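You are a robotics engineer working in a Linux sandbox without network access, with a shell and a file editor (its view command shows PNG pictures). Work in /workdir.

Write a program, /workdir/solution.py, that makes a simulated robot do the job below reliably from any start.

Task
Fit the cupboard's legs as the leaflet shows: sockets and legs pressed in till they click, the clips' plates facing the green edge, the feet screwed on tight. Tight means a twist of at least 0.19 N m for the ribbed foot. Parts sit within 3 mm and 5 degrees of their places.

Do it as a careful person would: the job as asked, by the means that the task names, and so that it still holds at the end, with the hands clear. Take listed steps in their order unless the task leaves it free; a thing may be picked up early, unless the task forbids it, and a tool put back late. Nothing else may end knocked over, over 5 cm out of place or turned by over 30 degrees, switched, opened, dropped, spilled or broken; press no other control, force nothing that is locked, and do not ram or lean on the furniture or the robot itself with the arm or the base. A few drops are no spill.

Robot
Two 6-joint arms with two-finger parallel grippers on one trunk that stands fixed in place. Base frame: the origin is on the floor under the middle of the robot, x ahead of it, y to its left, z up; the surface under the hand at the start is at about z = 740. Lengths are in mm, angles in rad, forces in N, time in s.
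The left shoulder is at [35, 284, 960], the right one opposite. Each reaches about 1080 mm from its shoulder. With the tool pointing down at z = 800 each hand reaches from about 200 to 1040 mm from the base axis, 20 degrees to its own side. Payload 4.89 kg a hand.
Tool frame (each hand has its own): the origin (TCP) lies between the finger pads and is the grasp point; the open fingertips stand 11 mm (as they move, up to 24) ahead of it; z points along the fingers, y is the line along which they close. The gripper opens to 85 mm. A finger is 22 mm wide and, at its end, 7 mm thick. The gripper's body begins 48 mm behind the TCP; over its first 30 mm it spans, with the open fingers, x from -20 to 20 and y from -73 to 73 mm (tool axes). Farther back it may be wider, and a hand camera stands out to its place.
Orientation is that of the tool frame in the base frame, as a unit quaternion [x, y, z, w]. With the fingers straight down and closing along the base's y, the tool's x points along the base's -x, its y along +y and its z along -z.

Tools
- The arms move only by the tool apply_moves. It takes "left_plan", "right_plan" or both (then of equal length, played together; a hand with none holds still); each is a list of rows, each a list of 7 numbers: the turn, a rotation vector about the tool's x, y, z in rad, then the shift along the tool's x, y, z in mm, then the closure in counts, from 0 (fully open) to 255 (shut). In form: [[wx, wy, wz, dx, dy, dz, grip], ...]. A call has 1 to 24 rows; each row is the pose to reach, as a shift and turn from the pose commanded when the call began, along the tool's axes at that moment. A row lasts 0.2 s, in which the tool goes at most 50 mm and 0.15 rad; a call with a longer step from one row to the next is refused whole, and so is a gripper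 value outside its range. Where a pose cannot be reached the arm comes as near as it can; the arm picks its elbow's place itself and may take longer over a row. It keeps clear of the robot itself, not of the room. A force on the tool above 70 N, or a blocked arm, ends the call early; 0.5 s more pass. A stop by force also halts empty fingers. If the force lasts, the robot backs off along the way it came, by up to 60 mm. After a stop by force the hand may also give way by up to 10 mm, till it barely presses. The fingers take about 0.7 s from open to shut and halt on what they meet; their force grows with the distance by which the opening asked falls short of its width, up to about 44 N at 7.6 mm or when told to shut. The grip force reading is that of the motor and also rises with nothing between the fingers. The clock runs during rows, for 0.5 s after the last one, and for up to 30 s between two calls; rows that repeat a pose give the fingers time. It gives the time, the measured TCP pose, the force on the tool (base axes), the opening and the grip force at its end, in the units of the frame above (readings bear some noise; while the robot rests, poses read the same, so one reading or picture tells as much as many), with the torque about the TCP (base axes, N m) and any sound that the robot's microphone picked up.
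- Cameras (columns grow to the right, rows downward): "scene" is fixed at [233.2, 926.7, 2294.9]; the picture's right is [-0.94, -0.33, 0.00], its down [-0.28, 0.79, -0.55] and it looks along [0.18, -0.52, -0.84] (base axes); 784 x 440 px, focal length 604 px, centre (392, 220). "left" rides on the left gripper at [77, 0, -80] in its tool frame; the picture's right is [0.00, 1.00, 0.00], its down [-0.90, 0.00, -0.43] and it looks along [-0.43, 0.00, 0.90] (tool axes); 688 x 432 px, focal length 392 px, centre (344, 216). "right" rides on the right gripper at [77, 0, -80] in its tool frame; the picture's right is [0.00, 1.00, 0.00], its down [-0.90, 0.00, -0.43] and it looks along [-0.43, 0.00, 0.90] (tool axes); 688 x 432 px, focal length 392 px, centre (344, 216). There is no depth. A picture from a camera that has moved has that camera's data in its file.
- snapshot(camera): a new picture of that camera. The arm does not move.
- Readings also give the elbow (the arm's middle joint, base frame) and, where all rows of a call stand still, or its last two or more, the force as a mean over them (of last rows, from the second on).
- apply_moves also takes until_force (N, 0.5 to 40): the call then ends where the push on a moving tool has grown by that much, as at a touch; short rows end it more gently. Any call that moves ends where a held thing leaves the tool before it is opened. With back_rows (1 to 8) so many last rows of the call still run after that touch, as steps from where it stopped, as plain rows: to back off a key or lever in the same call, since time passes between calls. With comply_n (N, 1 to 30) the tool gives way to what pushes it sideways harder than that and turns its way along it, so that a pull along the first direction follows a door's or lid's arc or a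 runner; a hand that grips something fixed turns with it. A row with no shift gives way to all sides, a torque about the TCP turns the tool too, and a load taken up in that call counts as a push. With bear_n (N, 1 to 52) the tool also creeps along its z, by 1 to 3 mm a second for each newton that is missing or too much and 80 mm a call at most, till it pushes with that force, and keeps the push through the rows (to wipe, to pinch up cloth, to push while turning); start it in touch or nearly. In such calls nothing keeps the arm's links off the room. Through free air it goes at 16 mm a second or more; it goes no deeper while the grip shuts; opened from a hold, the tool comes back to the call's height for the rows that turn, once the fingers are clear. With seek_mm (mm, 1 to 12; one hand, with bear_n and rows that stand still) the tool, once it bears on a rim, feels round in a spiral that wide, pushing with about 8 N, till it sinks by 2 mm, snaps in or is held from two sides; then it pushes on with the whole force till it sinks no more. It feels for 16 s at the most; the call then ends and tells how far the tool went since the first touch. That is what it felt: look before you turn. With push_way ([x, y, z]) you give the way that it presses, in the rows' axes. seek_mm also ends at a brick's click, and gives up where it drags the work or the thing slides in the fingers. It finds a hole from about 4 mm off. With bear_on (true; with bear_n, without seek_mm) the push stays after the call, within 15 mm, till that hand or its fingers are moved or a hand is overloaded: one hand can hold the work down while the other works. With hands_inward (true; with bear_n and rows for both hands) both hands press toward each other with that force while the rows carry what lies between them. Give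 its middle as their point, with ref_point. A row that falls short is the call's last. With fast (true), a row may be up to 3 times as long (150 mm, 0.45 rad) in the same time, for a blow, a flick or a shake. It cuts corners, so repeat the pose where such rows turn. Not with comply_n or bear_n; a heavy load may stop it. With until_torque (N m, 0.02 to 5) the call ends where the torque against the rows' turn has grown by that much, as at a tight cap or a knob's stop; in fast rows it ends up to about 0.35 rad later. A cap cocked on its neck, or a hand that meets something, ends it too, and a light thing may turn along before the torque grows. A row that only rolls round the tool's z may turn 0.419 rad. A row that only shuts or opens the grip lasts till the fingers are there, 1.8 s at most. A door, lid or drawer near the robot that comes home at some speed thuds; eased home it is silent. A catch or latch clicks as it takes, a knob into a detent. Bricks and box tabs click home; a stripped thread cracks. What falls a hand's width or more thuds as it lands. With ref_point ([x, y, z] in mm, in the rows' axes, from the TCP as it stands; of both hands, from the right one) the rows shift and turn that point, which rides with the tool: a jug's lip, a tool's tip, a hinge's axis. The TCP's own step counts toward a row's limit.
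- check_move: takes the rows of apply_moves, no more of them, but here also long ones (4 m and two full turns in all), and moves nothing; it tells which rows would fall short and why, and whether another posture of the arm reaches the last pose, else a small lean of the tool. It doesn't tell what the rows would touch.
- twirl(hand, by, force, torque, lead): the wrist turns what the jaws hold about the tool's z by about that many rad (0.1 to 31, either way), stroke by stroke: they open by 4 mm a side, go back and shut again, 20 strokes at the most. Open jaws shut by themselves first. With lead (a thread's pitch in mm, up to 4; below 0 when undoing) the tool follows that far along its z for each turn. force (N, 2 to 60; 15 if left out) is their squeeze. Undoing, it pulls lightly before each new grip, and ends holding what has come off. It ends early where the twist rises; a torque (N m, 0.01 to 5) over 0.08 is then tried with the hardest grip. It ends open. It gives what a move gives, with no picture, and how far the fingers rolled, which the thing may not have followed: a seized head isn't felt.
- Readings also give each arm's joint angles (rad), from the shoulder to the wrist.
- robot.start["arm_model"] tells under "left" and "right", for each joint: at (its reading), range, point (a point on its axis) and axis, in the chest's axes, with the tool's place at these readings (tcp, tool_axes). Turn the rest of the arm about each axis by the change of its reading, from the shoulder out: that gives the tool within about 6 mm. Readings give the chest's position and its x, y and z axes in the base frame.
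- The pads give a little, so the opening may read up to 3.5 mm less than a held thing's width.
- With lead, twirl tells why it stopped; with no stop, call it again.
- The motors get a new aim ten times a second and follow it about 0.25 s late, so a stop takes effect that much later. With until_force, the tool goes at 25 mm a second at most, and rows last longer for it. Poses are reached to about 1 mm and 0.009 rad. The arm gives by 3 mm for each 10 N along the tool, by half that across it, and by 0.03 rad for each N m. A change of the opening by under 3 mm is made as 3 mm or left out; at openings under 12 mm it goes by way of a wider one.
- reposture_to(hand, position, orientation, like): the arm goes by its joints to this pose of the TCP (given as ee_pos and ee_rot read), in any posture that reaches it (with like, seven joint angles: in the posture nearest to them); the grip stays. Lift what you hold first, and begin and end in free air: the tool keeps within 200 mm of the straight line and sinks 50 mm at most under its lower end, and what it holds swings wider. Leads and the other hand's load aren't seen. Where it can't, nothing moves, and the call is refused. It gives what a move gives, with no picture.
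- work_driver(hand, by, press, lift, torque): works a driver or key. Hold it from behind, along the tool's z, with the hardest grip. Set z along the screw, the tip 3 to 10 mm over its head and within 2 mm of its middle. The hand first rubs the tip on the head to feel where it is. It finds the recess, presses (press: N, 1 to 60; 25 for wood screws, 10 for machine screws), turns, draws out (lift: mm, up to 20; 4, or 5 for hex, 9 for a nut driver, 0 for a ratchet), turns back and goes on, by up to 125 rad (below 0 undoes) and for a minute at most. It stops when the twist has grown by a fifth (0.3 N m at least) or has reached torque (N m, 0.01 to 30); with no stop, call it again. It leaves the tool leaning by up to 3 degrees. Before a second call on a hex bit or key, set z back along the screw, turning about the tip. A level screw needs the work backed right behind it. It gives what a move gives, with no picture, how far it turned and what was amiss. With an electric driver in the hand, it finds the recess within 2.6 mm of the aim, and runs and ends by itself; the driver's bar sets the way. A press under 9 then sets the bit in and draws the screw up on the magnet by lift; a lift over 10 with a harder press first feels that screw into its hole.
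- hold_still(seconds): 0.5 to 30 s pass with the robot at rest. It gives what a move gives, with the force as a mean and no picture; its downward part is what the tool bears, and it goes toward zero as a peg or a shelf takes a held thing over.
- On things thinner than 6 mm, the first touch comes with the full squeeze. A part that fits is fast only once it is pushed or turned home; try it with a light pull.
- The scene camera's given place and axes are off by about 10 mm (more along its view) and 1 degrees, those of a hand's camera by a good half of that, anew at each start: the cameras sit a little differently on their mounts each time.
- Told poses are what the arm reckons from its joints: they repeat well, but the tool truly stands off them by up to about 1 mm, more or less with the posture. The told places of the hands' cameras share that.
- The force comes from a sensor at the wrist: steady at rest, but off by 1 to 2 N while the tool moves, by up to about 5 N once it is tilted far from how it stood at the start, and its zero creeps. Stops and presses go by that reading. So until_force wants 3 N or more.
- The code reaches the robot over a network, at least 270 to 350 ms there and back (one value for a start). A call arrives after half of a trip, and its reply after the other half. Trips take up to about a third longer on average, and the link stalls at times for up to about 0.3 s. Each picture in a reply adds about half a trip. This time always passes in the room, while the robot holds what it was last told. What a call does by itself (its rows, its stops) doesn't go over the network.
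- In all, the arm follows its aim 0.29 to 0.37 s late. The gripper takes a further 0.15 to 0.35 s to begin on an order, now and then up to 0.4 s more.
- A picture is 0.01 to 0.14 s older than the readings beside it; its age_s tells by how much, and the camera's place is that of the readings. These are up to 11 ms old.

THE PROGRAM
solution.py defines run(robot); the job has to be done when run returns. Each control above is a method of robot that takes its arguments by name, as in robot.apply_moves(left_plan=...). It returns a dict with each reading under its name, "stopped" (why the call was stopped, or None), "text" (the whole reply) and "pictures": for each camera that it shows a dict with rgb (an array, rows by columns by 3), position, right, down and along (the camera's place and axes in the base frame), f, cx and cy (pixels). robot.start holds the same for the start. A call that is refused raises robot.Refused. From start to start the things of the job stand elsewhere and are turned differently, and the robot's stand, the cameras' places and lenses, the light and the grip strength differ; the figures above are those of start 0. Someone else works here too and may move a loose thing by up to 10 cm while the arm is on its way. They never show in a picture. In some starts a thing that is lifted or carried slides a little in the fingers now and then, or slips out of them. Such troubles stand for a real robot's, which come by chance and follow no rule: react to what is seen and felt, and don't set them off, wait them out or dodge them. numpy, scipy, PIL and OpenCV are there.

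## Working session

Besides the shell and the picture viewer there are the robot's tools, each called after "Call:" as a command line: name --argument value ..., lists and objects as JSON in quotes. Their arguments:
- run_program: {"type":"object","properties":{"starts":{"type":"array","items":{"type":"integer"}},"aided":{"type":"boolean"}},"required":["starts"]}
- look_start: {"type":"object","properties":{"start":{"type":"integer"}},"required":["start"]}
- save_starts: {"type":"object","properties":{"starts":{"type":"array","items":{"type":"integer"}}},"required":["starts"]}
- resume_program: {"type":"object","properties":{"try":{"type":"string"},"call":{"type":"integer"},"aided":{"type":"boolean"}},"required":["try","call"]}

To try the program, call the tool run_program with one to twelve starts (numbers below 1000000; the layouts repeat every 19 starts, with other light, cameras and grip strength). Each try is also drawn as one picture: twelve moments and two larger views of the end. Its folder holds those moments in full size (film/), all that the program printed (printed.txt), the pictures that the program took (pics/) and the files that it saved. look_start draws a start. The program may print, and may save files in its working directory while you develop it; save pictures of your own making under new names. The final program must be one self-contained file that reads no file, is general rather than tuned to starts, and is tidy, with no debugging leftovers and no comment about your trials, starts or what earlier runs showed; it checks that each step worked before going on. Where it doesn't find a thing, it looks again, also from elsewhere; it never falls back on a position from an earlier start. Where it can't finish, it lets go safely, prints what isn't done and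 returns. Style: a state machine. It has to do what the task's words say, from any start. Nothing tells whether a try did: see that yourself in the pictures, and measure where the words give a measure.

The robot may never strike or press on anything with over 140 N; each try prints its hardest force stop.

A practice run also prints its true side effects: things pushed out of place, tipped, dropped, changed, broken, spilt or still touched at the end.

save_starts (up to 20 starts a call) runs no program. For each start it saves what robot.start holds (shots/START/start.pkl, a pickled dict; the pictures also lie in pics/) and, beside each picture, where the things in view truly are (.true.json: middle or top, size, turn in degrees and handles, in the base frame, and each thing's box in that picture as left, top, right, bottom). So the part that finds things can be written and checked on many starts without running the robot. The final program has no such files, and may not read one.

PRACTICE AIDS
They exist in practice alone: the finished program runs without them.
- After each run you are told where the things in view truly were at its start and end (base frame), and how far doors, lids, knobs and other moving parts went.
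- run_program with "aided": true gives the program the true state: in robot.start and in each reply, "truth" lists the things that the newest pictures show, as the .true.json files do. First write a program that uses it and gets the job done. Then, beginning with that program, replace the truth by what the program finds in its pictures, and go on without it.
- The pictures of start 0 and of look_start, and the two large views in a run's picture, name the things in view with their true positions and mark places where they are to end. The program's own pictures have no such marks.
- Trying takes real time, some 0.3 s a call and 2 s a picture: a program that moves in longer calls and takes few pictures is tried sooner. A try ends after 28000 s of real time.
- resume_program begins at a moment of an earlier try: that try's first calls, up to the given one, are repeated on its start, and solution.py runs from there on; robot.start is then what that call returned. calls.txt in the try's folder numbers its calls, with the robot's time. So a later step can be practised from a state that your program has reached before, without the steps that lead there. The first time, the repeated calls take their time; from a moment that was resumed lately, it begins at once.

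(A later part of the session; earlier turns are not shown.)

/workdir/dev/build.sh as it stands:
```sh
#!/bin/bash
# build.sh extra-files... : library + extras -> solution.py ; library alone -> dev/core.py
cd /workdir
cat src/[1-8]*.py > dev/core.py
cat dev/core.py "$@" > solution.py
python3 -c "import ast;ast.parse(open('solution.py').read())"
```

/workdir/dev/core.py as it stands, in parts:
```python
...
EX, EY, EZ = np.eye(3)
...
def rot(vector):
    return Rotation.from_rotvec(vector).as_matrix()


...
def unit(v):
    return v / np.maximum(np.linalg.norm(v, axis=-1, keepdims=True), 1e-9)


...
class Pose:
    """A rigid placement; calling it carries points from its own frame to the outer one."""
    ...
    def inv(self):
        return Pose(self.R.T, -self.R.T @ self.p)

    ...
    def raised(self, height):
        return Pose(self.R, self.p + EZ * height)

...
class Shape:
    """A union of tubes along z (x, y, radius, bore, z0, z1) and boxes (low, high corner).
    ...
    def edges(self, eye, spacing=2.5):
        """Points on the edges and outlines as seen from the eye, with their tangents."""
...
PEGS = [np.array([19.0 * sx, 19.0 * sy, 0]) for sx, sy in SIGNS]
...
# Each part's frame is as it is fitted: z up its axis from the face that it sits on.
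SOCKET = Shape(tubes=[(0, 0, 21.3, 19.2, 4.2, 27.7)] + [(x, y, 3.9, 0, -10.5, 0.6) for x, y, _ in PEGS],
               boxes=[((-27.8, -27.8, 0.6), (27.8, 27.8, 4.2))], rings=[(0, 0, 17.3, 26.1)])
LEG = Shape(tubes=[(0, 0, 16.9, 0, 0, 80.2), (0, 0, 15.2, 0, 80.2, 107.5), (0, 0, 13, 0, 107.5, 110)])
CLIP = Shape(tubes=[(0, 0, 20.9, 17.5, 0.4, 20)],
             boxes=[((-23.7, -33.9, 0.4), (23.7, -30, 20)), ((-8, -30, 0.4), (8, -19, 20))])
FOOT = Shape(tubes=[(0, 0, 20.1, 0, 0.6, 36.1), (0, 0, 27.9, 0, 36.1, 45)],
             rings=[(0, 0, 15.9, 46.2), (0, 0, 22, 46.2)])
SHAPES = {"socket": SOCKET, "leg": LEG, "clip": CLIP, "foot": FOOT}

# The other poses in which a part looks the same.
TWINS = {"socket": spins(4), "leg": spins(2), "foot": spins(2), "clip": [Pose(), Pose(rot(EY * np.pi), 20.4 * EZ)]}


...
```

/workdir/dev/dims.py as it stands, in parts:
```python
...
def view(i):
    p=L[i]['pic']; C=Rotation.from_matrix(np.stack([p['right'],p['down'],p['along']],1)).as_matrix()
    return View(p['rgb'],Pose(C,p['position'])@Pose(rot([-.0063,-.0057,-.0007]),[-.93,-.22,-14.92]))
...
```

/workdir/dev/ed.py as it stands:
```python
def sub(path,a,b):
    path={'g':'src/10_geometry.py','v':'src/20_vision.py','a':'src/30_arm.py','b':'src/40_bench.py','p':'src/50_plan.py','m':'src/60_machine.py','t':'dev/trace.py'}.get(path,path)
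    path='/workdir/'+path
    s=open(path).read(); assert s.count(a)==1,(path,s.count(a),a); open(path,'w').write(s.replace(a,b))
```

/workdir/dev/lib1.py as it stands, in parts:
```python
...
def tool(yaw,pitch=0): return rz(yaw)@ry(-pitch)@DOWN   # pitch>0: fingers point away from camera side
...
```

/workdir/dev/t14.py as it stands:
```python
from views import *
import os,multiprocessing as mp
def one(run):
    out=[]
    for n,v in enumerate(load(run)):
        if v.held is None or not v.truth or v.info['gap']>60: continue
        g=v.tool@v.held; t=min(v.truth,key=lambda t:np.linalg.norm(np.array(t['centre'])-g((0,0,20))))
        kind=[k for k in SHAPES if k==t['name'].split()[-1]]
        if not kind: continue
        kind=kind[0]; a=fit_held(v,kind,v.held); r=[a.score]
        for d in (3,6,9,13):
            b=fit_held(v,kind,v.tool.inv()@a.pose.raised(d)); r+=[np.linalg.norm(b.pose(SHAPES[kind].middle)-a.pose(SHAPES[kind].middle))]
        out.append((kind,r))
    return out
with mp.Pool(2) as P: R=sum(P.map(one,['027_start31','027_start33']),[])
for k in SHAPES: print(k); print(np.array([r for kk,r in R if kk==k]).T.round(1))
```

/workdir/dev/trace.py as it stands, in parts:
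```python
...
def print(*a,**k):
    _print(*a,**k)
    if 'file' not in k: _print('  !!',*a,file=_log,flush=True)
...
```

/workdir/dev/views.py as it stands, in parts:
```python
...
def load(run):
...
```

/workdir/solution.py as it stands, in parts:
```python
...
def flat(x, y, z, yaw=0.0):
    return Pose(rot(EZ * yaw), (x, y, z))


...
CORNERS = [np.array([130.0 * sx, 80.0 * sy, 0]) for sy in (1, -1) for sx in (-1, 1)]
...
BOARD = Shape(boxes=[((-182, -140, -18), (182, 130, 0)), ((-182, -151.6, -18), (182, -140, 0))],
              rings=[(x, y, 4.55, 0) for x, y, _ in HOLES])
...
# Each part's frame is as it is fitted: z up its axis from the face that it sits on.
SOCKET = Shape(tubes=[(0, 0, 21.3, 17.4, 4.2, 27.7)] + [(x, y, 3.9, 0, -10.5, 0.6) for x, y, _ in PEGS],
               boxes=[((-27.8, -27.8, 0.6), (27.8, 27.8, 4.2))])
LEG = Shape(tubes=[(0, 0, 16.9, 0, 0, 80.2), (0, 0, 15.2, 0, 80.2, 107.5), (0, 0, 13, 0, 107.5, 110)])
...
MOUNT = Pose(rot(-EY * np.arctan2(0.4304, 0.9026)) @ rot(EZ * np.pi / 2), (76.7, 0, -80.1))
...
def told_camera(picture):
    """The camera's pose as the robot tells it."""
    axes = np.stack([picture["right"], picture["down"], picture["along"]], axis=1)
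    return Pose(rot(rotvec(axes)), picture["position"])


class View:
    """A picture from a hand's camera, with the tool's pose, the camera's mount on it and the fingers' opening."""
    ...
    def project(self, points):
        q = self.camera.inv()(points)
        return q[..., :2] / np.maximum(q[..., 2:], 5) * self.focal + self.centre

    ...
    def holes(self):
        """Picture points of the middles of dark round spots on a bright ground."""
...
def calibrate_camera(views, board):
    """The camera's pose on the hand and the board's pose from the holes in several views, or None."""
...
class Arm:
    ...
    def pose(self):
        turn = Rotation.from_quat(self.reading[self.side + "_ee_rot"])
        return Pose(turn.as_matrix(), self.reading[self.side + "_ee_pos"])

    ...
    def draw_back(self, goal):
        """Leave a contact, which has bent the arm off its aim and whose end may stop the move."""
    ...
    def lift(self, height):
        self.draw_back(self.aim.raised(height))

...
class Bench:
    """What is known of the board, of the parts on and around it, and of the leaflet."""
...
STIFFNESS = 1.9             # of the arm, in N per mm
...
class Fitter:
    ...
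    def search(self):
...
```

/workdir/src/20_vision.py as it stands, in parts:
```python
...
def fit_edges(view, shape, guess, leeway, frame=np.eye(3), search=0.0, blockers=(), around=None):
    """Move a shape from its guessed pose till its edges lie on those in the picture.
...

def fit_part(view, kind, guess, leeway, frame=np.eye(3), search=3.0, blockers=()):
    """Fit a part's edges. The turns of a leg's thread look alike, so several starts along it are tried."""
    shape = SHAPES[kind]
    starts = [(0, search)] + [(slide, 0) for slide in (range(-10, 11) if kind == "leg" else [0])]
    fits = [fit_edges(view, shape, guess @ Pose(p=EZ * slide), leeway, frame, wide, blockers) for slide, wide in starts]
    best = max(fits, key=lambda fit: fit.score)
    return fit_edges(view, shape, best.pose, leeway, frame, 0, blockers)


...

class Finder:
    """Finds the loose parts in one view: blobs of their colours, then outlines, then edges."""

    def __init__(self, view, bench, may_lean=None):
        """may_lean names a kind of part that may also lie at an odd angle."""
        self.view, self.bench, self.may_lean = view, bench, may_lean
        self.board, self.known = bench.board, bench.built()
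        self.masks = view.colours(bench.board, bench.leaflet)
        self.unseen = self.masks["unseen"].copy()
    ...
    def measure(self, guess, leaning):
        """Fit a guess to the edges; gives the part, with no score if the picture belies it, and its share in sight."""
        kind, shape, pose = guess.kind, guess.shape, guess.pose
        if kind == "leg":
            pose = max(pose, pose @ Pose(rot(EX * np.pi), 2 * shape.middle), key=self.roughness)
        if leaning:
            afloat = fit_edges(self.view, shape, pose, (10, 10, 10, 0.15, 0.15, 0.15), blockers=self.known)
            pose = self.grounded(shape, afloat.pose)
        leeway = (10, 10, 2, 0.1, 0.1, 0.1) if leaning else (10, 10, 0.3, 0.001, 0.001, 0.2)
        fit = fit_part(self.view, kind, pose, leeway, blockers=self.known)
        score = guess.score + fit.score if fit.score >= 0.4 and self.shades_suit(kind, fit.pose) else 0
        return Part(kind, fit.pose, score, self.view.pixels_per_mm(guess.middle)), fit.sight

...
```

```bash
cd /workdir/dev; python3 - <<'EOF'
from ed import sub
sub('g','''SOCKET = Shape(tubes=[(0, 0, 21.3, 19.2, 4.2, 27.7)] + [(x, y, 3.9, 0, -10.5, 0.6) for x, y, _ in PEGS],
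               boxes=[((-27.8, -27.8, 0.6), (27.8, 27.8, 4.2))], rings=[(0, 0, 17.3, 26.1)])''',
'''SOCKET = Shape(tubes=[(0, 0, 21.3, 17.4, 4.2, 27.7)] + [(x, y, 3.9, 0, -10.5, 0.6) for x, y, _ in PEGS],
               boxes=[((-27.8, -27.8, 0.6), (27.8, 27.8, 4.2))])''')
sub('g','''SHAPES = {"socket": SOCKET, "leg": LEG, "clip": CLIP, "foot": FOOT}
''','''SHAPES = {"socket": SOCKET, "leg": LEG, "clip": CLIP, "foot": FOOT}

# From as near as the fingers, the chamfer of a socket's bore shows too.
NEAR_SOCKET = Shape([(0, 0, 21.3, 19.2, 4.2, 27.7), *SOCKET.tubes[1:]], SOCKET.boxes, rings=[(0, 0, 17.3, 26.1)])
''')
s=open('/workdir/src/20_vision.py').read()
a=s.index('def fit_part'); b=s.index('class Finder')
s=s[:a]+'''def fit_part(view, shape, guess, leeway, frame=np.eye(3), search=3.0, blockers=()):
    """Fit a part's edges. The turns of a leg's thread look alike, so several starts along it are tried."""
    starts = [(0, search)] + [(slide, 0) for slide in (range(-10, 11) if shape is LEG else [0])]
    fits = [fit_edges(view, shape, guess @ Pose(p=EZ * slide), leeway, frame, wide, blockers) for slide, wide in starts]
    best = max(fits, key=lambda fit: fit.score)
    return fit_edges(view, shape, best.pose, leeway, frame, 0, blockers)


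def fit_held(view, kind, held):
    """Fit a part in the fingers. It has sunk far, spun or swung only if the picture says so clearly."""
    shape, guess = NEAR_SOCKET if kind == "socket" else SHAPES[kind], view.tool @ held
    across = unit(np.cross(view.tool.R[:, 1], guess.axis))
    frame = np.stack([across, np.cross(guess.axis, across), guess.axis], 1)

    def fit_from(start, leeway=(1, 1, 2, 0.008, 0.002, 0.02)):
        return fit_part(view, shape, start, leeway, frame, search=5)

    best = fit_from(guess)
    for start in [guess.raised(-drop) for drop in (3, 6, 9, 12, 15)]:
        sunk = fit_from(start)
        if sunk.score > best.score + 0.05:
            guess, best = start, sunk
    if kind in ("socket", "clip"):
        spun = max((fit_from(guess @ Pose(rot(EZ * spin))) for spin in np.radians(np.arange(-45, 45, 3))),
                   key=lambda fit: fit.score)
        spin = (guess.inv() @ spun.pose).yaw
        if abs(spin) > 0.04 and spun.score > best.score + 0.03:
            guess, best = guess @ Pose(rot(EZ * spin)), spun
    swung = fit_from(guess, (3, 1, 3, 0.008, 0.04, 0.02))
    return swung if swung.score > best.score + 0.1 else best


'''+s[b:]
open('/workdir/src/20_vision.py','w').write(s)
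sub('v','fit = fit_part(self.view, kind, pose, leeway, blockers=self.known)','fit = fit_part(self.view, shape, pose, leeway, blockers=self.known)')
EOF
cd ..; grep -n "fit_part" src/*.py; bash dev/build.sh; cd dev; python3 t9.py | grep fit_held; timeout 400 python3 t14.py | head -7; cd ..; bash dev/build.sh dev/trace.py dev/sabotage3.py; awk 'length>120' dev/core.py
```

```text
src/20_vision.py:338:def fit_part(view, shape, guess, leeway, frame=np.eye(3), search=3.0, blockers=()):
src/20_vision.py:353:        return fit_part(view, shape, start, leeway, frame, search=5)
src/20_vision.py:478:        fit = fit_part(self.view, shape, pose, leeway, blockers=self.known)
080_right fit_held 0.71 [-0.27  0.07  5.7 ]
087_right fit_held 0.6 [ 0.33 -0.01  6.31]
094_right fit_held 0.62 [0.09 0.08 4.85]
socket
[[ 0.6  0.6  0.7  0.7  0.7  0.7  0.8  0.7  0.3  0.3]
 [ 0.3  0.1  0.   0.1  0.9  0.   0.1  0.2 13.6  4.8]
 [ 0.3  0.1  0.   0.1  0.9  0.   0.1  0.2 13.6  6.9]
 [ 0.3  0.1  0.   0.1  0.9  0.   0.1  0.2 10.3  8.6]
 [ 0.1  0.1  0.   0.   0.3  0.   0.4  0.2 13.3 12.9]]
leg
```

Call:
run_program --starts '[43,34]' --aided true

```text
start 43: the program ran to its end; ended at 1954 s after 566 calls; force stops 0; side effects: none; picture: runs/037_start43/film.png
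truly, at the start (base frame, mm): cupboard base middle [599.0, 1.0, 749.0], turned -92.0 degrees; orange plinth clip middle [661.0, 271.0, 750.0], turned -117.0 degrees; orange plinth clip middle [767.0, -292.0, 750.0], turned 35.0 degrees; leg socket middle [734.0, 377.0, 759.0], turned 178.0 degrees; grey leg middle [626.0, 397.0, 757.0], turned -11.0 degrees; ribbed foot middle [527.0, 484.0, 763.0], turned 158.0 degrees; leg socket middle [628.0, -322.0, 759.0], turned -35.0 degrees; grey leg middle [798.0, -423.0, 757.0], turned -43.0 degrees; ribbed foot middle [938.0, -233.0, 763.0], turned -162.0 degrees; leg socket middle [466.0, 382.0, 759.0], turned -8.0 degrees; grey leg middle [878.0, 376.0, 757.0], turned -166.0 degrees; ribbed foot middle [575.0, 277.0, 763.0], turned -89.0 degrees; leg socket middle [521.0, -427.0, 759.0], turned 81.0 degrees; grey leg middle [811.0, 73.0, 757.0], turned 87.0 degrees; ribbed foot middle [493.0, -327.0, 763.0], turned 43.0 degrees; leaflet middle [995.0, 87.0, 873.0], turned -85.0 degrees
truly, at the end (base frame, mm): cupboard base middle [588.0, -3.0, 749.0], turned -92.0 degrees; orange plinth clip middle [518.0, 130.0, 796.0], turned -95.0 degrees; orange plinth clip middle [507.0, -130.0, 796.0], turned -91.0 degrees; leg socket middle [684.0, 123.0, 767.0], turned 178.0 degrees; grey leg middle [524.0, 130.0, 818.0], turned 162.0 degrees; ribbed foot middle [524.0, 130.0, 867.0], turned 106.0 degrees; leg socket middle [674.0, -136.0, 767.0], turned -2.0 degrees; grey leg middle [514.0, -130.0, 818.0], turned 178.0 degrees; ribbed foot middle [514.0, -130.0, 867.0], turned -126.0 degrees; leg socket middle [524.0, 130.0, 767.0], turned -2.0 degrees; grey leg middle [674.0, -136.0, 818.0], turned -161.0 degrees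; ribbed foot middle [685.0, 123.0, 868.0], turned -68.0 degrees; leg socket middle [514.0, -130.0, 767.0], turned 88.0 degrees; grey leg middle [684.0, 123.0, 819.0], turned 162.0 degrees; ribbed foot middle [674.0, -137.0, 867.0], turned 82.0 degrees
grasp: the socket sticks in the board
find_board: sabotage
the leg stopped 13 mm short of its place
approach: a leg is not where it was
carry: the left arm did not get where it was sent (stopped in row 13 (left hand): the held thing left the tool; the commanded pose is now the measured one)
the clip stopped 9 mm short of its place
the clip stopped 14 mm short of its place
the foot stopped 20 mm short of its place
all parts are fitted

start 34: the program ran to its end; ended at 1896 s after 549 calls; force stops 0; side effects: none; picture: runs/037_start34/film.png
truly, at the start (base frame, mm): cupboard base middle [581.0, -50.0, 749.0], turned -90.0 degrees; orange plinth clip middle [431.0, 284.0, 750.0], turned 68.0 degrees; orange plinth clip middle [685.0, -283.0, 750.0], turned 56.0 degrees; leg socket middle [503.0, 401.0, 759.0], turned -100.0 degrees; grey leg middle [784.0, 324.0, 757.0], turned 164.0 degrees; ribbed foot middle [578.0, 233.0, 763.0], turned -169.0 degrees; leg socket middle [692.0, -501.0, 759.0], turned 36.0 degrees; grey leg middle [451.0, -482.0, 757.0], turned -107.0 degrees; ribbed foot middle [425.0, -280.0, 763.0], turned 102.0 degrees; leg socket middle [399.0, 393.0, 759.0], turned -173.0 degrees; grey leg middle [734.0, 227.0, 757.0], turned 147.0 degrees; ribbed foot middle [387.0, 107.0, 763.0], turned -81.0 degrees; leg socket middle [742.0, -373.0, 759.0], turned -151.0 degrees; grey leg middle [765.0, -131.0, 757.0], turned -95.0 degrees; ribbed foot middle [515.0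, -344.0, 763.0], turned -76.0 degrees; leaflet middle [954.0, -153.0, 873.0], turned -91.0 degrees
truly, at the end (base frame, mm): cupboard base middle [582.0, -53.0, 749.0], turned -91.0 degrees; orange plinth clip middle [509.0, 78.0, 796.0], turned -91.0 degrees; orange plinth clip middle [505.0, -181.0, 796.0], turned -91.0 degrees; leg socket middle [675.0, 76.0, 767.0], turned 179.0 degrees; grey leg middle [515.0, 78.0, 818.0], turned 151.0 degrees; ribbed foot middle [674.0, 76.0, 868.0], turned -177.0 degrees; leg socket middle [511.0, -182.0, 767.0], turned 89.0 degrees; grey leg middle [671.0, -184.0, 818.0], turned -166.0 degrees; ribbed foot middle [511.0, -182.0, 867.0], turned 96.0 degrees; leg socket middle [515.0, 78.0, 767.0], turned 179.0 degrees; grey leg middle [674.0, 76.0, 819.0], turned 164.0 degrees; ribbed foot middle [515.0, 78.0, 867.0], turned -89.0 degrees; leg socket middle [671.0, -184.0, 767.0], turned -91.0 degrees; grey leg middle [511.0, -182.0, 818.0], turned 177.0 degrees; ribbed foot middle [671.0, -184.0, 867.0], turned -66.0 degrees
grasp: the fingers did not close on the socket
grasp: the socket sticks in the board
find_board: sabotage
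the leg stopped 33 mm short of its place
grasp: the right arm did not get where it was sent (it fell short)
the clip stopped 10 mm short of its place
the clip stopped 13 mm short of its place
grasp: the right arm did not get where it was sent (it fell short)
the foot stopped 21 mm short of its place
all parts are fitted
```

```bash
cd /workdir; cp tmp/final_v2.py solution.py; python3 - <<'EOF'
import re,glob
for f in sorted(glob.glob('runs/037*/trace.txt')):
    L=open(f).read().split('\n'); out=[]
    for i,l in enumerate(L):
        if re.search(r'\] PRESS',l):
            rows=[]
            for m in L[i+1:]:
                if m.startswith('['): break
                g=re.search(r'F \[\s*(\S+)\s+(\S+)\s+(\S+)\s*\].*gap (\S+)',m)
                if g: rows.append((float(g[3]),float(g[4]),'snap' in m or 'click' in m))
            if rows: out.append('%s F%.0f gap%.0f%s'%('S' if rows[0][1]>20 else 'L',max(r[0] for r in rows),max(r[1] for r in rows[1:]),'*' if any(r[2] for r in rows) else ''))
    print(f.split('/')[1],'; '.join(out))
    print([l.strip()[:40] for l in L if l.strip().startswith('board') and ('False' in l or max(abs(float(x)) for x in re.findall(r'-?\d+\.\d*',l)[:2])>3)])
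EOF
awk '/\] PRESS/{c++; if(c<=2)n=15} n>0{print; n--}' runs/037_start43/trace.txt | cut -c1-140; grep -B7 -A3 "fell short" runs/037_start34/trace.txt | cut -c1-170
```

```text
037_start34 S F57 gap42; S F31 gap42*; S F58 gap42; L F29 gap0*; L F34 gap0*; L F31 gap0*
[]
037_start43 S F61 gap42; S F28 gap42*; S F58 gap42; S F22 gap42*; L F28 gap0*; L F43 gap0*; L F25 gap0*; L F31 gap0*
['board False [0. 0. 0.] 0.00', 'board True [-1.9 -5.2  0. ] 0.18', 'board True [0.7 6.8 0. ] 0.53']
[215s #70] PRESS right
       apply_moves [ 524.8 -126.3  783.2] F [-0.3  0.4  1.4] tw -0.03 gap 50.4 []
       apply_moves [ 524.9 -126.2  784.6] F [-3.7  3.7 15. ] tw 0.14 gap 41.9 []
       apply_moves [ 524.9 -126.2  784.5] F [-7.3  3.1 27.6] tw 0.3 gap 41.9 []
       apply_moves [ 524.9 -126.1  784.4] F [-6.7 -3.6 37.3] tw -0.67 gap 41.9 []
       apply_moves [ 525.  -126.1  784.4] F [-11.7   0.6  48.6] tw 0.37 gap 41.9 []
       apply_moves [ 525.  -126.1  784.4] F [-11.1  -4.2  54.1] tw 0.11 gap 41.9 []
       apply_moves [ 525.  -126.1  784.3] F [-13.1  -3.5  60.9] tw 0.28 gap 41.9 []
       apply_moves [ 524.5 -127.3  788.3] F [ 0.6  1.  -9. ] tw -0.16 gap 41.9 []
[240s #83] CHECK right
       look 24 miss [ 0.3 -0.1  0.3]
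       board True [-0.8 -1.1  0. ] 0.06
       slot socket [130. -80.] [-0.5 -0.2 -0.8] yaw -0.1 ax [ -0.5   0.2 100. ]  | truth leg socket [524.0, -127.0, 767.0] yaw 88.0 tilt 0
[246s #86] CHOOSE right
     socket tilt 0 [733.7 377.7 760.1] left lean 0 open 63 cost 0.2 cpu 0.4
[298s #102] PRESS left
       apply_moves [694.4 127.  788.3] F [1.  0.1 1.2] tw 0.02 gap 50.4 []
       apply_moves [694.5 126.7 790. ] F [-3.   0.8 13.1] tw 0.06 gap 41.9 []
       apply_moves [694.5 126.7 790. ] F [-6.2  1.5 23.5] tw -0.01 gap 41.9 []
       apply_moves [694.1 126.4 785.8] F [-7.7  3.2 28. ] tw 0.06 gap 41.9 ['heard: snap']
[320s #112] CHECK left
       look 28 miss [ 0.8 -0.7  1.1]
       board True [0.  0.2 0. ] 0.02
       slot socket [-130.   80.] [ 0.8 -0.1 -0.6] yaw 0.1 ax [  0.2  -0.  100. ]  | truth leg socket [694.0, 127.0, 767.0] yaw 178.0 tilt 0
   ## FORGOT socket
[325s #115] APPROACH left
       look 29 miss [ 1.3 -0.2  0.7]
[328s #117] GRASP left
       apply_moves [693.5 126.5 787.9] F [ 0.3 -0.2  0.2] tw 0.04 gap 63.2 []
       apply_moves [692.8 125.4 817.5] F [-0.9 -2.6 -9. ] tw 0.11 gap 42.9 []
       slot leg [130. -80.] [ 0.3  0.1 -0.3] yaw -0.0 ax [ -0.7  -0.1 100. ]  | truth grey leg [511.0, -179.0, 818.0] yaw 178.0 tilt 0
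[825s #300] CHOOSE right
     clip tilt 0 [430.7 284.8 751. ] right lean 40 open 62 cost 5.6 cpu 0.5
[825s #300] APPROACH right
       look 65 miss [-0.3  0.2  0.2]
[831s #302] GRASP right
       apply_moves [363.1 223.2 888.3] F [ 0.8 -0.6 -0.1] tw 0.01 gap 62.0 ['right hand out of reach, approached as far as the arm can: row 12 (row 12: the arm would m']
  !! grasp: the right arm did not get where it was sent (it fell short)
[838s #303] RECOVER right
[841s #305] SEARCH right
       look 66 miss [ 0.7 -0.7  0.3]
--
       apply_moves [432.8 279.7 767.3] F [ 0.2  0.1 -0.2] tw -0.01 gap 40.8 []
[1019s #350] CHOOSE right
     clip tilt 0 [431.  284.1 749.5] right lean 40 open 62 cost 6.8 cpu 0.6
[1019s #350] APPROACH right
       look 71 miss [-0.4 -0.6 -0.4]
[1025s #353] GRASP right
       apply_moves [361.7 225.3 887.6] F [ 0.9 -0.3  0.2] tw -0.01 gap 62.4 ['right hand out of reach, approached as far as the arm can: row 18 (row 18: the arm would m']
  !! grasp: the right arm did not get where it was sent (it fell short)
[1034s #354] RECOVER right
[1037s #356] SEARCH right
       look 72 miss [ 0.3 -0.7  0.3]
```

```bash
cd /workdir; grep -B12 -A16 "board False" runs/037_start43/trace.txt | cut -c1-150 | grep -v "look " | head -34; grep -B9 -E "board True \[(-1.9 -5.2|0.7 6.8)" runs/037_start43/trace.txt | cut -c1-110 | tail -11; grep -A7 "SLID leg" runs/037_start34/trace.txt | cut -c1-130
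```

```text
       apply_moves [ 763.4 -274.8  764.5] F [ 0.4  2.1 -0.3] tw -0.14 gap 41.9 []
[980s #348] CHOOSE right
     clip tilt 0 [ 767.5 -291.4  748.9] right lean 40 open 62 cost 5.4 cpu 0.5
[980s #348] APPROACH right
[986s #351] GRASP right
       apply_moves [ 763.2 -274.8  766.2] F [ 0.1  2.6 -1.1] tw -0.1 gap 62.4 []
       pull 0.8
[1002s #355] CARRY right
[1006s #356] AIM right
       held clip shift [-0.3 -0.4 -0.5] turn [ 0.   0.1 -0.2] score 0.89 [ 516.6 -130.7  908.4]  | truth orange plinth clip [517.0, -130.0, 909.0] yaw
       board False [0. 0. 0.] 0.00
[1006s #357] FIND_BOARD right
       board True [-1.2 -1.4  0. ] 0.50
       board True [ 0.9 -0.   0. ] 0.11
       board True [-0.3 -0.   0. ] 0.06
       board True [-0.   0.1  0. ] -0.03
       board True [0.6 0.7 0. ] 0.08
       board True [-0.2 -0.3  0. ] -0.06
       board True [-0.1  0.2  0. ] 0.04
       board True [-0.1 -0.1  0. ] -0.03
[1024s #363] CARRY right
[1030s #364] AIM right
       held clip shift [-0.  -0.   0.1] turn [-0.1 -0.1  0.1] score 0.93 [ 506.7 -129.2  907.3]  | truth orange plinth clip [507.0, -129.0, 908.0] yaw
       board True [-0.9 -0.1  0. ] 0.04
--
       apply_moves [683.  117.7 919.4] F [-0.1  2.1  0.6] tw -0.02 gap 55.7 []
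       apply_moves [682.2 117.5 901.5] F [0.6 2.2 0.8] tw -0.02 gap 55.7 []
       apply_moves [683.8 122.  901.7] F [-6.9 -2.5  5.5] tw -0.04 gap 55.7 []
       pull -0.5
  !! the foot stopped 20 mm short of its place
[1210s #420] CARRY right
[1211s #421] AIM right
       look 84 miss [-0.   0.1  0. ]
       held foot shift [-0.3 -0.  11.5] turn [-0.1  0.3 -0. ] score 0.83 [683.7 117.5 923.9]  | truth ribbed f
       board True [0.7 6.8 0. ] 0.53
   ## SLID leg 11 
[581s #202] INSERT left
       apply_moves [661.1  83.4 852.7] F [ 1.5  2.2 -1. ] tw -0.15 gap 34.1 []
       apply_moves [661.2  83.7 833.8] F [1.4 1.5 1.2] tw -0.12 gap 34.1 []
[592s #206] CHECK left
       look 49 miss [ 0.8 -0.1  0.8]
       board True [-0.4  0.2  0. ] -0.10
       slot leg [-130.   80.] [ 0.2 -1.   2.2] yaw -0.0 ax [  0.1   0.  100. ]  | truth grey leg [672.0, 81.0, 819.0] yaw 165.0 ti
--
   ## SLID leg 14 deaf
[653s #229] INSERT right
       apply_moves [ 663.1 -182.4  848.3] F [ 0.5 -0.4 -0.6] tw -0.01 gap 34.1 []
       pull 0.2
  !! the leg stopped 33 mm short of its place
[660s #232] CARRY right
[662s #233] AIM right
       look 53 miss [-0.2  0.4 -0.4]
```

```bash
cd /workdir/dev; python3 - <<'EOF'
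from ed import sub
sub('m','''        arm.lift(max(push, 0) / STIFFNESS)
''','''        arm.draw_back(arm.pose.raised(-2))      # ease off before the fingers open
''')
EOF
cd ..; bash dev/build.sh; cp solution.py tmp/final_v3.py; md5sum solution.py; awk 'length>120' solution.py; python3 -m pyflakes solution.py 2>/dev/null; diff tmp/final_v2.py solution.py | grep -c '^[<>]'; awk '/    def insert/,/    def check/' solution.py; awk '/    def press/,/    def set_clip/' solution.py | tail -14
```

```text
f678ee23ec83b9e7bb327b2c957535b4  solution.py
97
    def insert(self):
        arm, self.slot = self.arm, self.goal.slot
        recipe = RECIPES[self.slot.kind]
        home = self.bench.board @ self.goal.pose @ self.held.inv()
        arm.clicked, unloaded = False, arm.force[2]

        def shortfall():
            """How far the part is from home. A click counts for more, since it may have slid in the fingers."""
            if not self.holds_part():
                raise Setback(f"the {self.slot.kind} has left the fingers")
            return 0 if arm.clicked else arm.pose.p[2] - home.p[2]

        if not arm.feel(home.raised(recipe.entry + 8), 8):
            arm.feel(home.raised(-3 - recipe.push / STIFFNESS), recipe.push)
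        if recipe.caught < shortfall() < recipe.entry + 5:
            arm.seek(recipe.push)
        height = shortfall()
        if height > recipe.caught and self.comes_free(15, unloaded):
            print(f"the {self.slot.kind} stopped {height:.0f} mm short of its place")
            self.misses += 1
            arm.lift(recipe.hover - height - 15)
            return State.CARRY
        self.slot.filled, self.slot.fast = True, arm.clicked and self.slot.kind != "foot"
        self.let_go(max(recipe.hover, 60))
        self.viewpoints = []
        return State.CHECK

    def check(self):
        arm.set_fingers(0)
        push = 0
        for _ in range(16):
            stopped = arm.play([arm.aim.raised(-5 if push < 35 else -3)] * 3)
            push = arm.force[2] - unloaded
            if stopped or arm.clicked or push > HARDEST_PRESS:
                break
        slot.fast |= arm.clicked or push > HARDEST_PRESS
        arm.draw_back(arm.pose.raised(-2))      # ease off before the fingers open
        arm.set_fingers(opening)
        arm.draw_back(start)
        return State.CHECK

    def set_clip(self):
```

Call:
run_program --starts '[50,51,52,53,54]'

```text
start 50: the program ran to its end; ended at 1573 s after 435 calls; force stops 0; side effects: none; picture: runs/038_start50/film.png
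truly, at the start (base frame, mm): cupboard base middle [706.0, 13.0, 749.0], turned -90.0 degrees; orange plinth clip middle [659.0, 474.0, 750.0], turned 163.0 degrees; orange plinth clip middle [611.0, -346.0, 750.0], turned 36.0 degrees; leg socket middle [497.0, 53.0, 759.0], turned 29.0 degrees; grey leg middle [805.0, 282.0, 757.0], turned -138.0 degrees; ribbed foot middle [655.0, 376.0, 763.0], turned -82.0 degrees; leg socket middle [1024.0, -341.0, 759.0], turned -119.0 degrees; grey leg middle [719.0, -262.0, 757.0], turned 34.0 degrees; ribbed foot middle [842.0, -244.0, 763.0], turned -56.0 degrees; leg socket middle [589.0, 267.0, 759.0], turned 88.0 degrees; grey leg middle [947.0, 272.0, 757.0], turned -117.0 degrees; ribbed foot middle [763.0, 448.0, 763.0], turned 149.0 degrees; leg socket middle [531.0, -254.0, 759.0], turned 69.0 degrees; grey leg middle [941.0, -357.0, 757.0], turned -55.0 degrees; ribbed foot middle [545.0, -449.0, 763.0], turned 90.0 degrees
truly, at the end (base frame, mm): cupboard base middle [705.0, 15.0, 749.0], turned -90.0 degrees; orange plinth clip middle [629.0, 144.0, 796.0], turned -89.0 degrees; orange plinth clip middle [631.0, -116.0, 796.0], turned -90.0 degrees; leg socket middle [637.0, -116.0, 767.0], turned 0.0 degrees; grey leg middle [795.0, 145.0, 818.0], turned 165.0 degrees; ribbed foot middle [795.0, 145.0, 867.0], turned -85.0 degrees; leg socket middle [795.0, 145.0, 767.0], turned -90.0 degrees; grey leg middle [796.0, -115.0, 818.0], turned -163.0 degrees; ribbed foot middle [796.0, -115.0, 867.0], turned -45.0 degrees; leg socket middle [635.0, 144.0, 767.0], turned 90.0 degrees; grey leg middle [635.0, 144.0, 818.0], turned 166.0 degrees; ribbed foot middle [635.0, 144.0, 867.0], turned 145.0 degrees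; leg socket middle [797.0, -115.0, 767.0], turned 90.0 degrees; grey leg middle [637.0, -116.0, 818.0], turned -176.0 degrees; ribbed foot middle [637.0, -116.0, 867.0], turned 146.0 degrees
check: the right arm did not get where it was sent (it fell short)
approach: the right arm did not get where it was sent (it fell short)
all parts are fitted

start 51: the program ran to its end; ended at 1515 s after 416 calls; force stops 0; side effects: none; picture: runs/038_start51/film.png
truly, at the start (base frame, mm): cupboard base middle [752.0, -35.0, 749.0], turned -90.0 degrees; orange plinth clip middle [768.0, 278.0, 750.0], turned 144.0 degrees; orange plinth clip middle [728.0, -352.0, 750.0], turned -133.0 degrees; leg socket middle [554.0, 80.0, 759.0], turned -4.0 degrees; grey leg middle [548.0, 264.0, 757.0], turned -88.0 degrees; ribbed foot middle [783.0, 417.0, 763.0], turned 118.0 degrees; leg socket middle [592.0, -328.0, 759.0], turned 97.0 degrees; grey leg middle [782.0, -272.0, 757.0], turned 3.0 degrees; ribbed foot middle [824.0, -421.0, 763.0], turned -165.0 degrees; leg socket middle [662.0, 229.0, 759.0], turned -109.0 degrees; grey leg middle [599.0, 385.0, 757.0], turned -180.0 degrees; ribbed foot middle [860.0, 259.0, 763.0], turned 134.0 degrees; leg socket middle [537.0, -141.0, 759.0], turned -107.0 degrees; grey leg middle [924.0, -302.0, 757.0], turned 164.0 degrees; ribbed foot middle [598.0, -434.0, 763.0], turned 121.0 degrees
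truly, at the end (base frame, mm): cupboard base middle [741.0, -49.0, 749.0], turned -91.0 degrees; orange plinth clip middle [669.0, 83.0, 796.0], turned -92.0 degrees; orange plinth clip middle [662.0, -177.0, 796.0], turned -89.0 degrees; leg socket middle [675.0, 82.0, 767.0], turned -1.0 degrees; grey leg middle [835.0, 79.0, 818.0], turned 164.0 degrees; ribbed foot middle [675.0, 83.0, 867.0], turned 83.0 degrees; leg socket middle [829.0, -181.0, 766.0], turned 89.0 degrees; grey leg middle [669.0, -178.0, 818.0], turned 137.0 degrees; ribbed foot middle [829.0, -181.0, 867.0], turned -141.0 degrees; leg socket middle [835.0, 79.0, 767.0], turned -91.0 degrees; grey leg middle [675.0, 82.0, 818.0], turned 44.0 degrees; ribbed foot middle [835.0, 79.0, 867.0], turned 155.0 degrees; leg socket middle [669.0, -178.0, 767.0], turned -91.0 degrees; grey leg middle [829.0, -181.0, 818.0], turned -166.0 degrees; ribbed foot middle [669.0, -178.0, 867.0], turned 143.0 degrees
carry: the left arm did not get where it was sent (stopped in row 5 (left hand): the held thing left the tool; the commanded pose is now the measured one)
all parts are fitted

start 52: the program ran to its end; ended at 1405 s after 403 calls; force stops 0; side effects: none; picture: runs/038_start52/film.png
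truly, at the start (base frame, mm): cupboard base middle [731.0, 0.0, 749.0], turned -90.0 degrees; orange plinth clip middle [729.0, 366.0, 750.0], turned -56.0 degrees; orange plinth clip middle [800.0, -377.0, 750.0], turned 67.0 degrees; leg socket middle [636.0, 333.0, 759.0], turned 15.0 degrees; grey leg middle [582.0, 447.0, 757.0], turned -172.0 degrees; ribbed foot middle [841.0, 263.0, 763.0], turned 96.0 degrees; leg socket middle [636.0, -255.0, 759.0], turned -106.0 degrees; grey leg middle [666.0, -348.0, 757.0], turned 179.0 degrees; ribbed foot middle [881.0, -249.0, 763.0], turned -52.0 degrees; leg socket middle [834.0, 388.0, 759.0], turned -8.0 degrees; grey leg middle [935.0, 236.0, 757.0], turned 112.0 degrees; ribbed foot middle [710.0, 226.0, 763.0], turned -2.0 degrees; leg socket middle [546.0, -248.0, 759.0], turned -173.0 degrees; grey leg middle [674.0, -431.0, 757.0], turned 160.0 degrees; ribbed foot middle [534.0, -425.0, 763.0], turned -73.0 degrees
truly, at the end (base frame, mm): cupboard base middle [730.0, 0.0, 749.0], turned -90.0 degrees; orange plinth clip middle [655.0, 129.0, 796.0], turned -90.0 degrees; orange plinth clip middle [654.0, -130.0, 796.0], turned -90.0 degrees; leg socket middle [662.0, 130.0, 767.0], turned 0.0 degrees; grey leg middle [662.0, 130.0, 818.0], turned 30.0 degrees; ribbed foot middle [822.0, 129.0, 867.0], turned 107.0 degrees; leg socket middle [821.0, -131.0, 766.0], turned -90.0 degrees; grey leg middle [821.0, -131.0, 818.0], turned -76.0 degrees; ribbed foot middle [821.0, -131.0, 867.0], turned -43.0 degrees; leg socket middle [822.0, 129.0, 767.0], turned 0.0 degrees; grey leg middle [822.0, 129.0, 818.0], turned 151.0 degrees; ribbed foot middle [662.0, 130.0, 867.0], turned 68.0 degrees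; leg socket middle [661.0, -130.0, 767.0], turned 180.0 degrees; grey leg middle [661.0, -130.0, 818.0], turned -46.0 degrees; ribbed foot middle [661.0, -130.0, 867.0], turned -49.0 degrees
all parts are fitted

start 53: the program ran to its end; ended at 1530 s after 457 calls; force stops 0; side effects: none; picture: runs/038_start53/film.png
truly, at the start (base frame, mm): cupboard base middle [581.0, -50.0, 749.0], turned -90.0 degrees; orange plinth clip middle [431.0, 284.0, 750.0], turned 68.0 degrees; orange plinth clip middle [685.0, -283.0, 750.0], turned 56.0 degrees; leg socket middle [503.0, 401.0, 759.0], turned -100.0 degrees; grey leg middle [784.0, 324.0, 757.0], turned 164.0 degrees; ribbed foot middle [578.0, 232.0, 763.0], turned -169.0 degrees; leg socket middle [692.0, -501.0, 759.0], turned 36.0 degrees; grey leg middle [451.0, -482.0, 757.0], turned -107.0 degrees; ribbed foot middle [425.0, -280.0, 763.0], turned 102.0 degrees; leg socket middle [399.0, 393.0, 759.0], turned -173.0 degrees; grey leg middle [734.0, 227.0, 757.0], turned 147.0 degrees; ribbed foot middle [387.0, 107.0, 763.0], turned -81.0 degrees; leg socket middle [742.0, -373.0, 759.0], turned -151.0 degrees; grey leg middle [765.0, -131.0, 757.0], turned -95.0 degrees; ribbed foot middle [515.0, -344.0, 763.0], turned -76.0 degrees
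truly, at the end (base frame, mm): cupboard base middle [580.0, -51.0, 749.0], turned -90.0 degrees; orange plinth clip middle [504.0, 79.0, 796.0], turned -90.0 degrees; orange plinth clip middle [506.0, -181.0, 796.0], turned -90.0 degrees; leg socket middle [671.0, 79.0, 766.0], turned -90.0 degrees; ribbed foot middle [671.0, 79.0, 867.0], turned -176.0 degrees; leg socket middle [511.0, -181.0, 766.0], turned 90.0 degrees; grey leg middle [672.0, -181.0, 818.0], turned -165.0 degrees; ribbed foot middle [511.0, -181.0, 867.0], turned 95.0 degrees; leg socket middle [511.0, 79.0, 767.0], turned -180.0 degrees; grey leg middle [671.0, 79.0, 818.0], turned 166.0 degrees; ribbed foot middle [510.0, 78.0, 867.0], turned -85.0 degrees; leg socket middle [672.0, -181.0, 767.0], turned -90.0 degrees; grey leg middle [511.0, -181.0, 818.0], turned 179.0 degrees; ribbed foot middle [672.0, -181.0, 867.0], turned -66.0 degrees
grasp: the right arm did not get where it was sent (it fell short)
grasp: the right arm did not get where it was sent (it fell short)
carry: the clip has left the fingers
all parts are fitted

start 54: the program ran to its end; ended at 1522 s after 422 calls; force stops 0; side effects: none; picture: runs/038_start54/film.png
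truly, at the start (base frame, mm): cupboard base middle [731.0, 0.0, 749.0], turned -90.0 degrees; orange plinth clip middle [811.0, 275.0, 750.0], turned -128.0 degrees; orange plinth clip middle [945.0, -104.0, 750.0], turned -85.0 degrees; leg socket middle [876.0, 415.0, 759.0], turned -103.0 degrees; grey leg middle [718.0, 313.0, 757.0], turned 107.0 degrees; ribbed foot middle [637.0, 242.0, 763.0], turned 85.0 degrees; leg socket middle [835.0, -256.0, 759.0], turned 177.0 degrees; grey leg middle [603.0, -336.0, 757.0], turned -71.0 degrees; ribbed foot middle [698.0, -427.0, 763.0], turned 84.0 degrees; leg socket middle [599.0, 366.0, 759.0], turned -129.0 degrees; grey leg middle [913.0, 135.0, 757.0], turned 88.0 degrees; ribbed foot middle [973.0, 278.0, 763.0], turned -117.0 degrees; leg socket middle [731.0, -304.0, 759.0], turned 8.0 degrees; grey leg middle [962.0, -255.0, 757.0], turned -75.0 degrees; ribbed foot middle [906.0, -374.0, 763.0], turned -114.0 degrees
truly, at the end (base frame, mm): cupboard base middle [730.0, -1.0, 749.0], turned -90.0 degrees; orange plinth clip middle [655.0, 129.0, 796.0], turned -90.0 degrees; orange plinth clip middle [654.0, -130.0, 796.0], turned -92.0 degrees; leg socket middle [821.0, 129.0, 767.0], turned -90.0 degrees; grey leg middle [822.0, 129.0, 818.0], turned 165.0 degrees; ribbed foot middle [661.0, 130.0, 867.0], turned 92.0 degrees; leg socket middle [821.0, -131.0, 767.0], turned 180.0 degrees; grey leg middle [821.0, -131.0, 818.0], turned -165.0 degrees; ribbed foot middle [661.0, -130.0, 867.0], turned 107.0 degrees; leg socket middle [661.0, 130.0, 767.0], turned 180.0 degrees; grey leg middle [661.0, 130.0, 818.0], turned 165.0 degrees; ribbed foot middle [822.0, 129.0, 867.0], turned -93.0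 degrees; leg socket middle [661.0, -130.0, 767.0], turned 0.0 degrees; grey leg middle [661.0, -130.0, 818.0], turned -180.0 degrees; ribbed foot middle [821.0, -131.0, 867.0], turned -106.0 degrees
grasp: the fingers did not close on the foot
all parts are fitted
```

```bash
cd /workdir/dev; md5sum ../solution.py ../tmp/final_v3.py; cat > t19.py <<'EOF'
from views import *
import json,os
D=glob.glob(f'/workdir/runs/{sys.argv[1]}*')[0]+'/pics/'; x,y,yaw=map(float,sys.argv[2:5])
def pic(f,gap=85,mount=MOUNT):
    j=json.load(open(D+f+'.json')); j['rgb']=cv2.imread(D+f+'.png')[...,::-1]
    return View(j,told_camera(j)@MOUNT.inv(),mount,gap)
A=[os.path.basename(f)[:-4] for f in sorted(glob.glob(D+'*t.png'))]; A=[a for a in A if not a.startswith('000')]
mount={}
for side in('left','right'):
    V=[pic(f) for f in [a for a in A if side in a][:9]]; del V[4]
    mount[side],board=calibrate_camera(V,flat(x+10,y,758,np.radians(yaw)))
for f in A[18:]:
    v=pic(f,85,mount[f[4:]]); sp=v.holes()
    b=Bench(); b.board=board
    c=min(CORNERS,key=lambda c:np.linalg.norm(v.project(board(c))-v.centre))
    F=fit_edges(v,BOARD,board,(12,12,.2,.0005,.0005,.02),search=20)
    if F.score>.5 and F.sight>.15:
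        d=F.pose.p-board.p
        if np.hypot(*d[:2])>2.5: print(f,F.pose.p[:2],round(np.degrees(F.pose.yaw),1),round(F.score,2),'tool',v.tool.p,'prev ok',last)
        board=flat(*F.pose.p[:2],board.p[2],F.pose.yaw); last=f
EOF
timeout 500 python3 t19.py 038_start51 752 -35 -90
```

```text
f678ee23ec83b9e7bb327b2c957535b4  ../solution.py
f678ee23ec83b9e7bb327b2c957535b4  ../tmp/final_v3.py
127_left [765.5  -34.36] -89.3 0.7 tool [820.37  84.73 895.55] prev ok 116_right
136_left [767.49 -34.7 ] -89.3 0.68 tool [835.28  98.67 877.7 ] prev ok 129_left
241_left [759.44 -43.39] -90.0 0.72 tool [ 667.97 -153.24  947.57] prev ok 225_left
270_left [745.44 -42.11] -90.0 0.57 tool [749.6  184.01 888.25] prev ok 268_left
279_left [758.82 -42.17] -90.0 0.71 tool [691.31  87.95 928.53] prev ok 270_left
306_right [752.13 -49.98] -91.2 0.84 tool [ 671.08 -170.61  932.18] prev ok 297_right
```

```bash
cd /workdir/runs/038_start51; sed -n '224,243p;294,308p' calls.txt | awk '{printf "%s:%s%s ", $1,$2,($4=="snapshot"?"S":"")}'; echo; for f in pics/2[2-4]?_*.json pics/29?_*.json pics/30?_*.json; do python3 -c "
import json,sys;j=json.load(open('$f'));print('$f'[5:-5],[round(x) for x in j['position']],end='; ')"; done; cat /workdir/dev/psheet.py
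```

```text
224:690.0 225:691.9 226:693.5 227:695.2 228:697.4 229:700.2 230:700.5S 231:709.0 232:709.4S 233:716.8 234:719.3 235:725.1 236:727.5 237:728.8 238:734.7 239:737.5 240:737.8S 241:741.5 242:747.4 243:748.9 294:973.9 295:975.5 296:977.1 297:978.8 298:980.2 299:981.7 300:985.7 301:986.1S 302:991.2 303:991.6S 304:997.8 305:1003.5 306:1005.7 307:1007.1 308:1011.3 
225_left [669, -56, 1016]; 233_left [580, -107, 871]; 241_left [602, -115, 1028]; 291_right [687, -326, 994]; 297_right [681, -175, 1036]; 306_right [611, -150, 1023]; 308_right [781, -396, 1005]; import sys,glob,cv2,numpy as np,os
d=glob.glob(f'/workdir/runs/{sys.argv[1]}*')[0]; F=sorted(f for f in glob.glob(d+'/pics/*.png') if 'scene' not in f)
a,b=int(sys.argv[2]),int(sys.argv[3]); cols=int(sys.argv[4]) if len(sys.argv)>4 else 3; k=float(sys.argv[5]) if len(sys.argv)>5 else .8
I=[]
for f in F[a:b or None]:
    im=cv2.resize(cv2.imread(f),None,fx=k,fy=k,interpolation=cv2.INTER_AREA); cv2.putText(im,os.path.basename(f)[:-4],(4,16),0,.55,(0,0,255),2); I.append(im)
I+=[0*I[0]]*(-len(I)%cols)
cv2.imwrite('/workdir/tmp/ps.png',np.vstack([np.hstack(I[i:i+cols]) for i in range(0,len(I),cols)]))
```

```bash
cd /workdir; python3 - <<'EOF'
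import glob,os
D='runs/038_start51/'
F=[os.path.basename(f)[:-4] for f in sorted(glob.glob(D+'pics/*.png')) if 'scene' not in f]
C=[l.split() for l in open(D+'calls.txt')]; S=[i for i,c in enumerate(C) if c[3]=='snapshot']
off=len(F)-len(S); print(len(F),len(S))
for a,b in(('225_left','241_left'),('297_right','306_right')):
    i,j=F.index(a),F.index(b); print(i,j,' '.join(f"{c[0]}:{c[1]}{'' if c[3]=='apply_moves' else c[3][:4]}" for c in C[S[i-off]:S[j-off]+1]))
idx=[F.index(x) for x in ('225_left','233_left','241_left','291_right','297_right','306_right')]
import cv2,numpy as np
I=[cv2.resize(cv2.imread(D+'pics/'+F[i]+'.png'),None,fx=.7,fy=.7,interpolation=cv2.INTER_AREA) for i in idx]
cv2.imwrite('tmp/ps.png',np.vstack([np.hstack(I[:3]),np.hstack(I[3:])]))
EOF
```

```text
78 76
44 46 190:593.7snap 191:597.5 192:603.2 193:605.6 194:607.0 195:612.8 196:613.9 197:614.2snap 198:617.1 199:619.4 200:633.6 201:635.7 202:637.5 203:639.2 204:642.2 205:642.5snap
54 55 257:786.0snap 258:789.6 259:792.7 260:810.0 261:812.0 262:814.1 263:815.9 264:818.3 265:818.6snap
```

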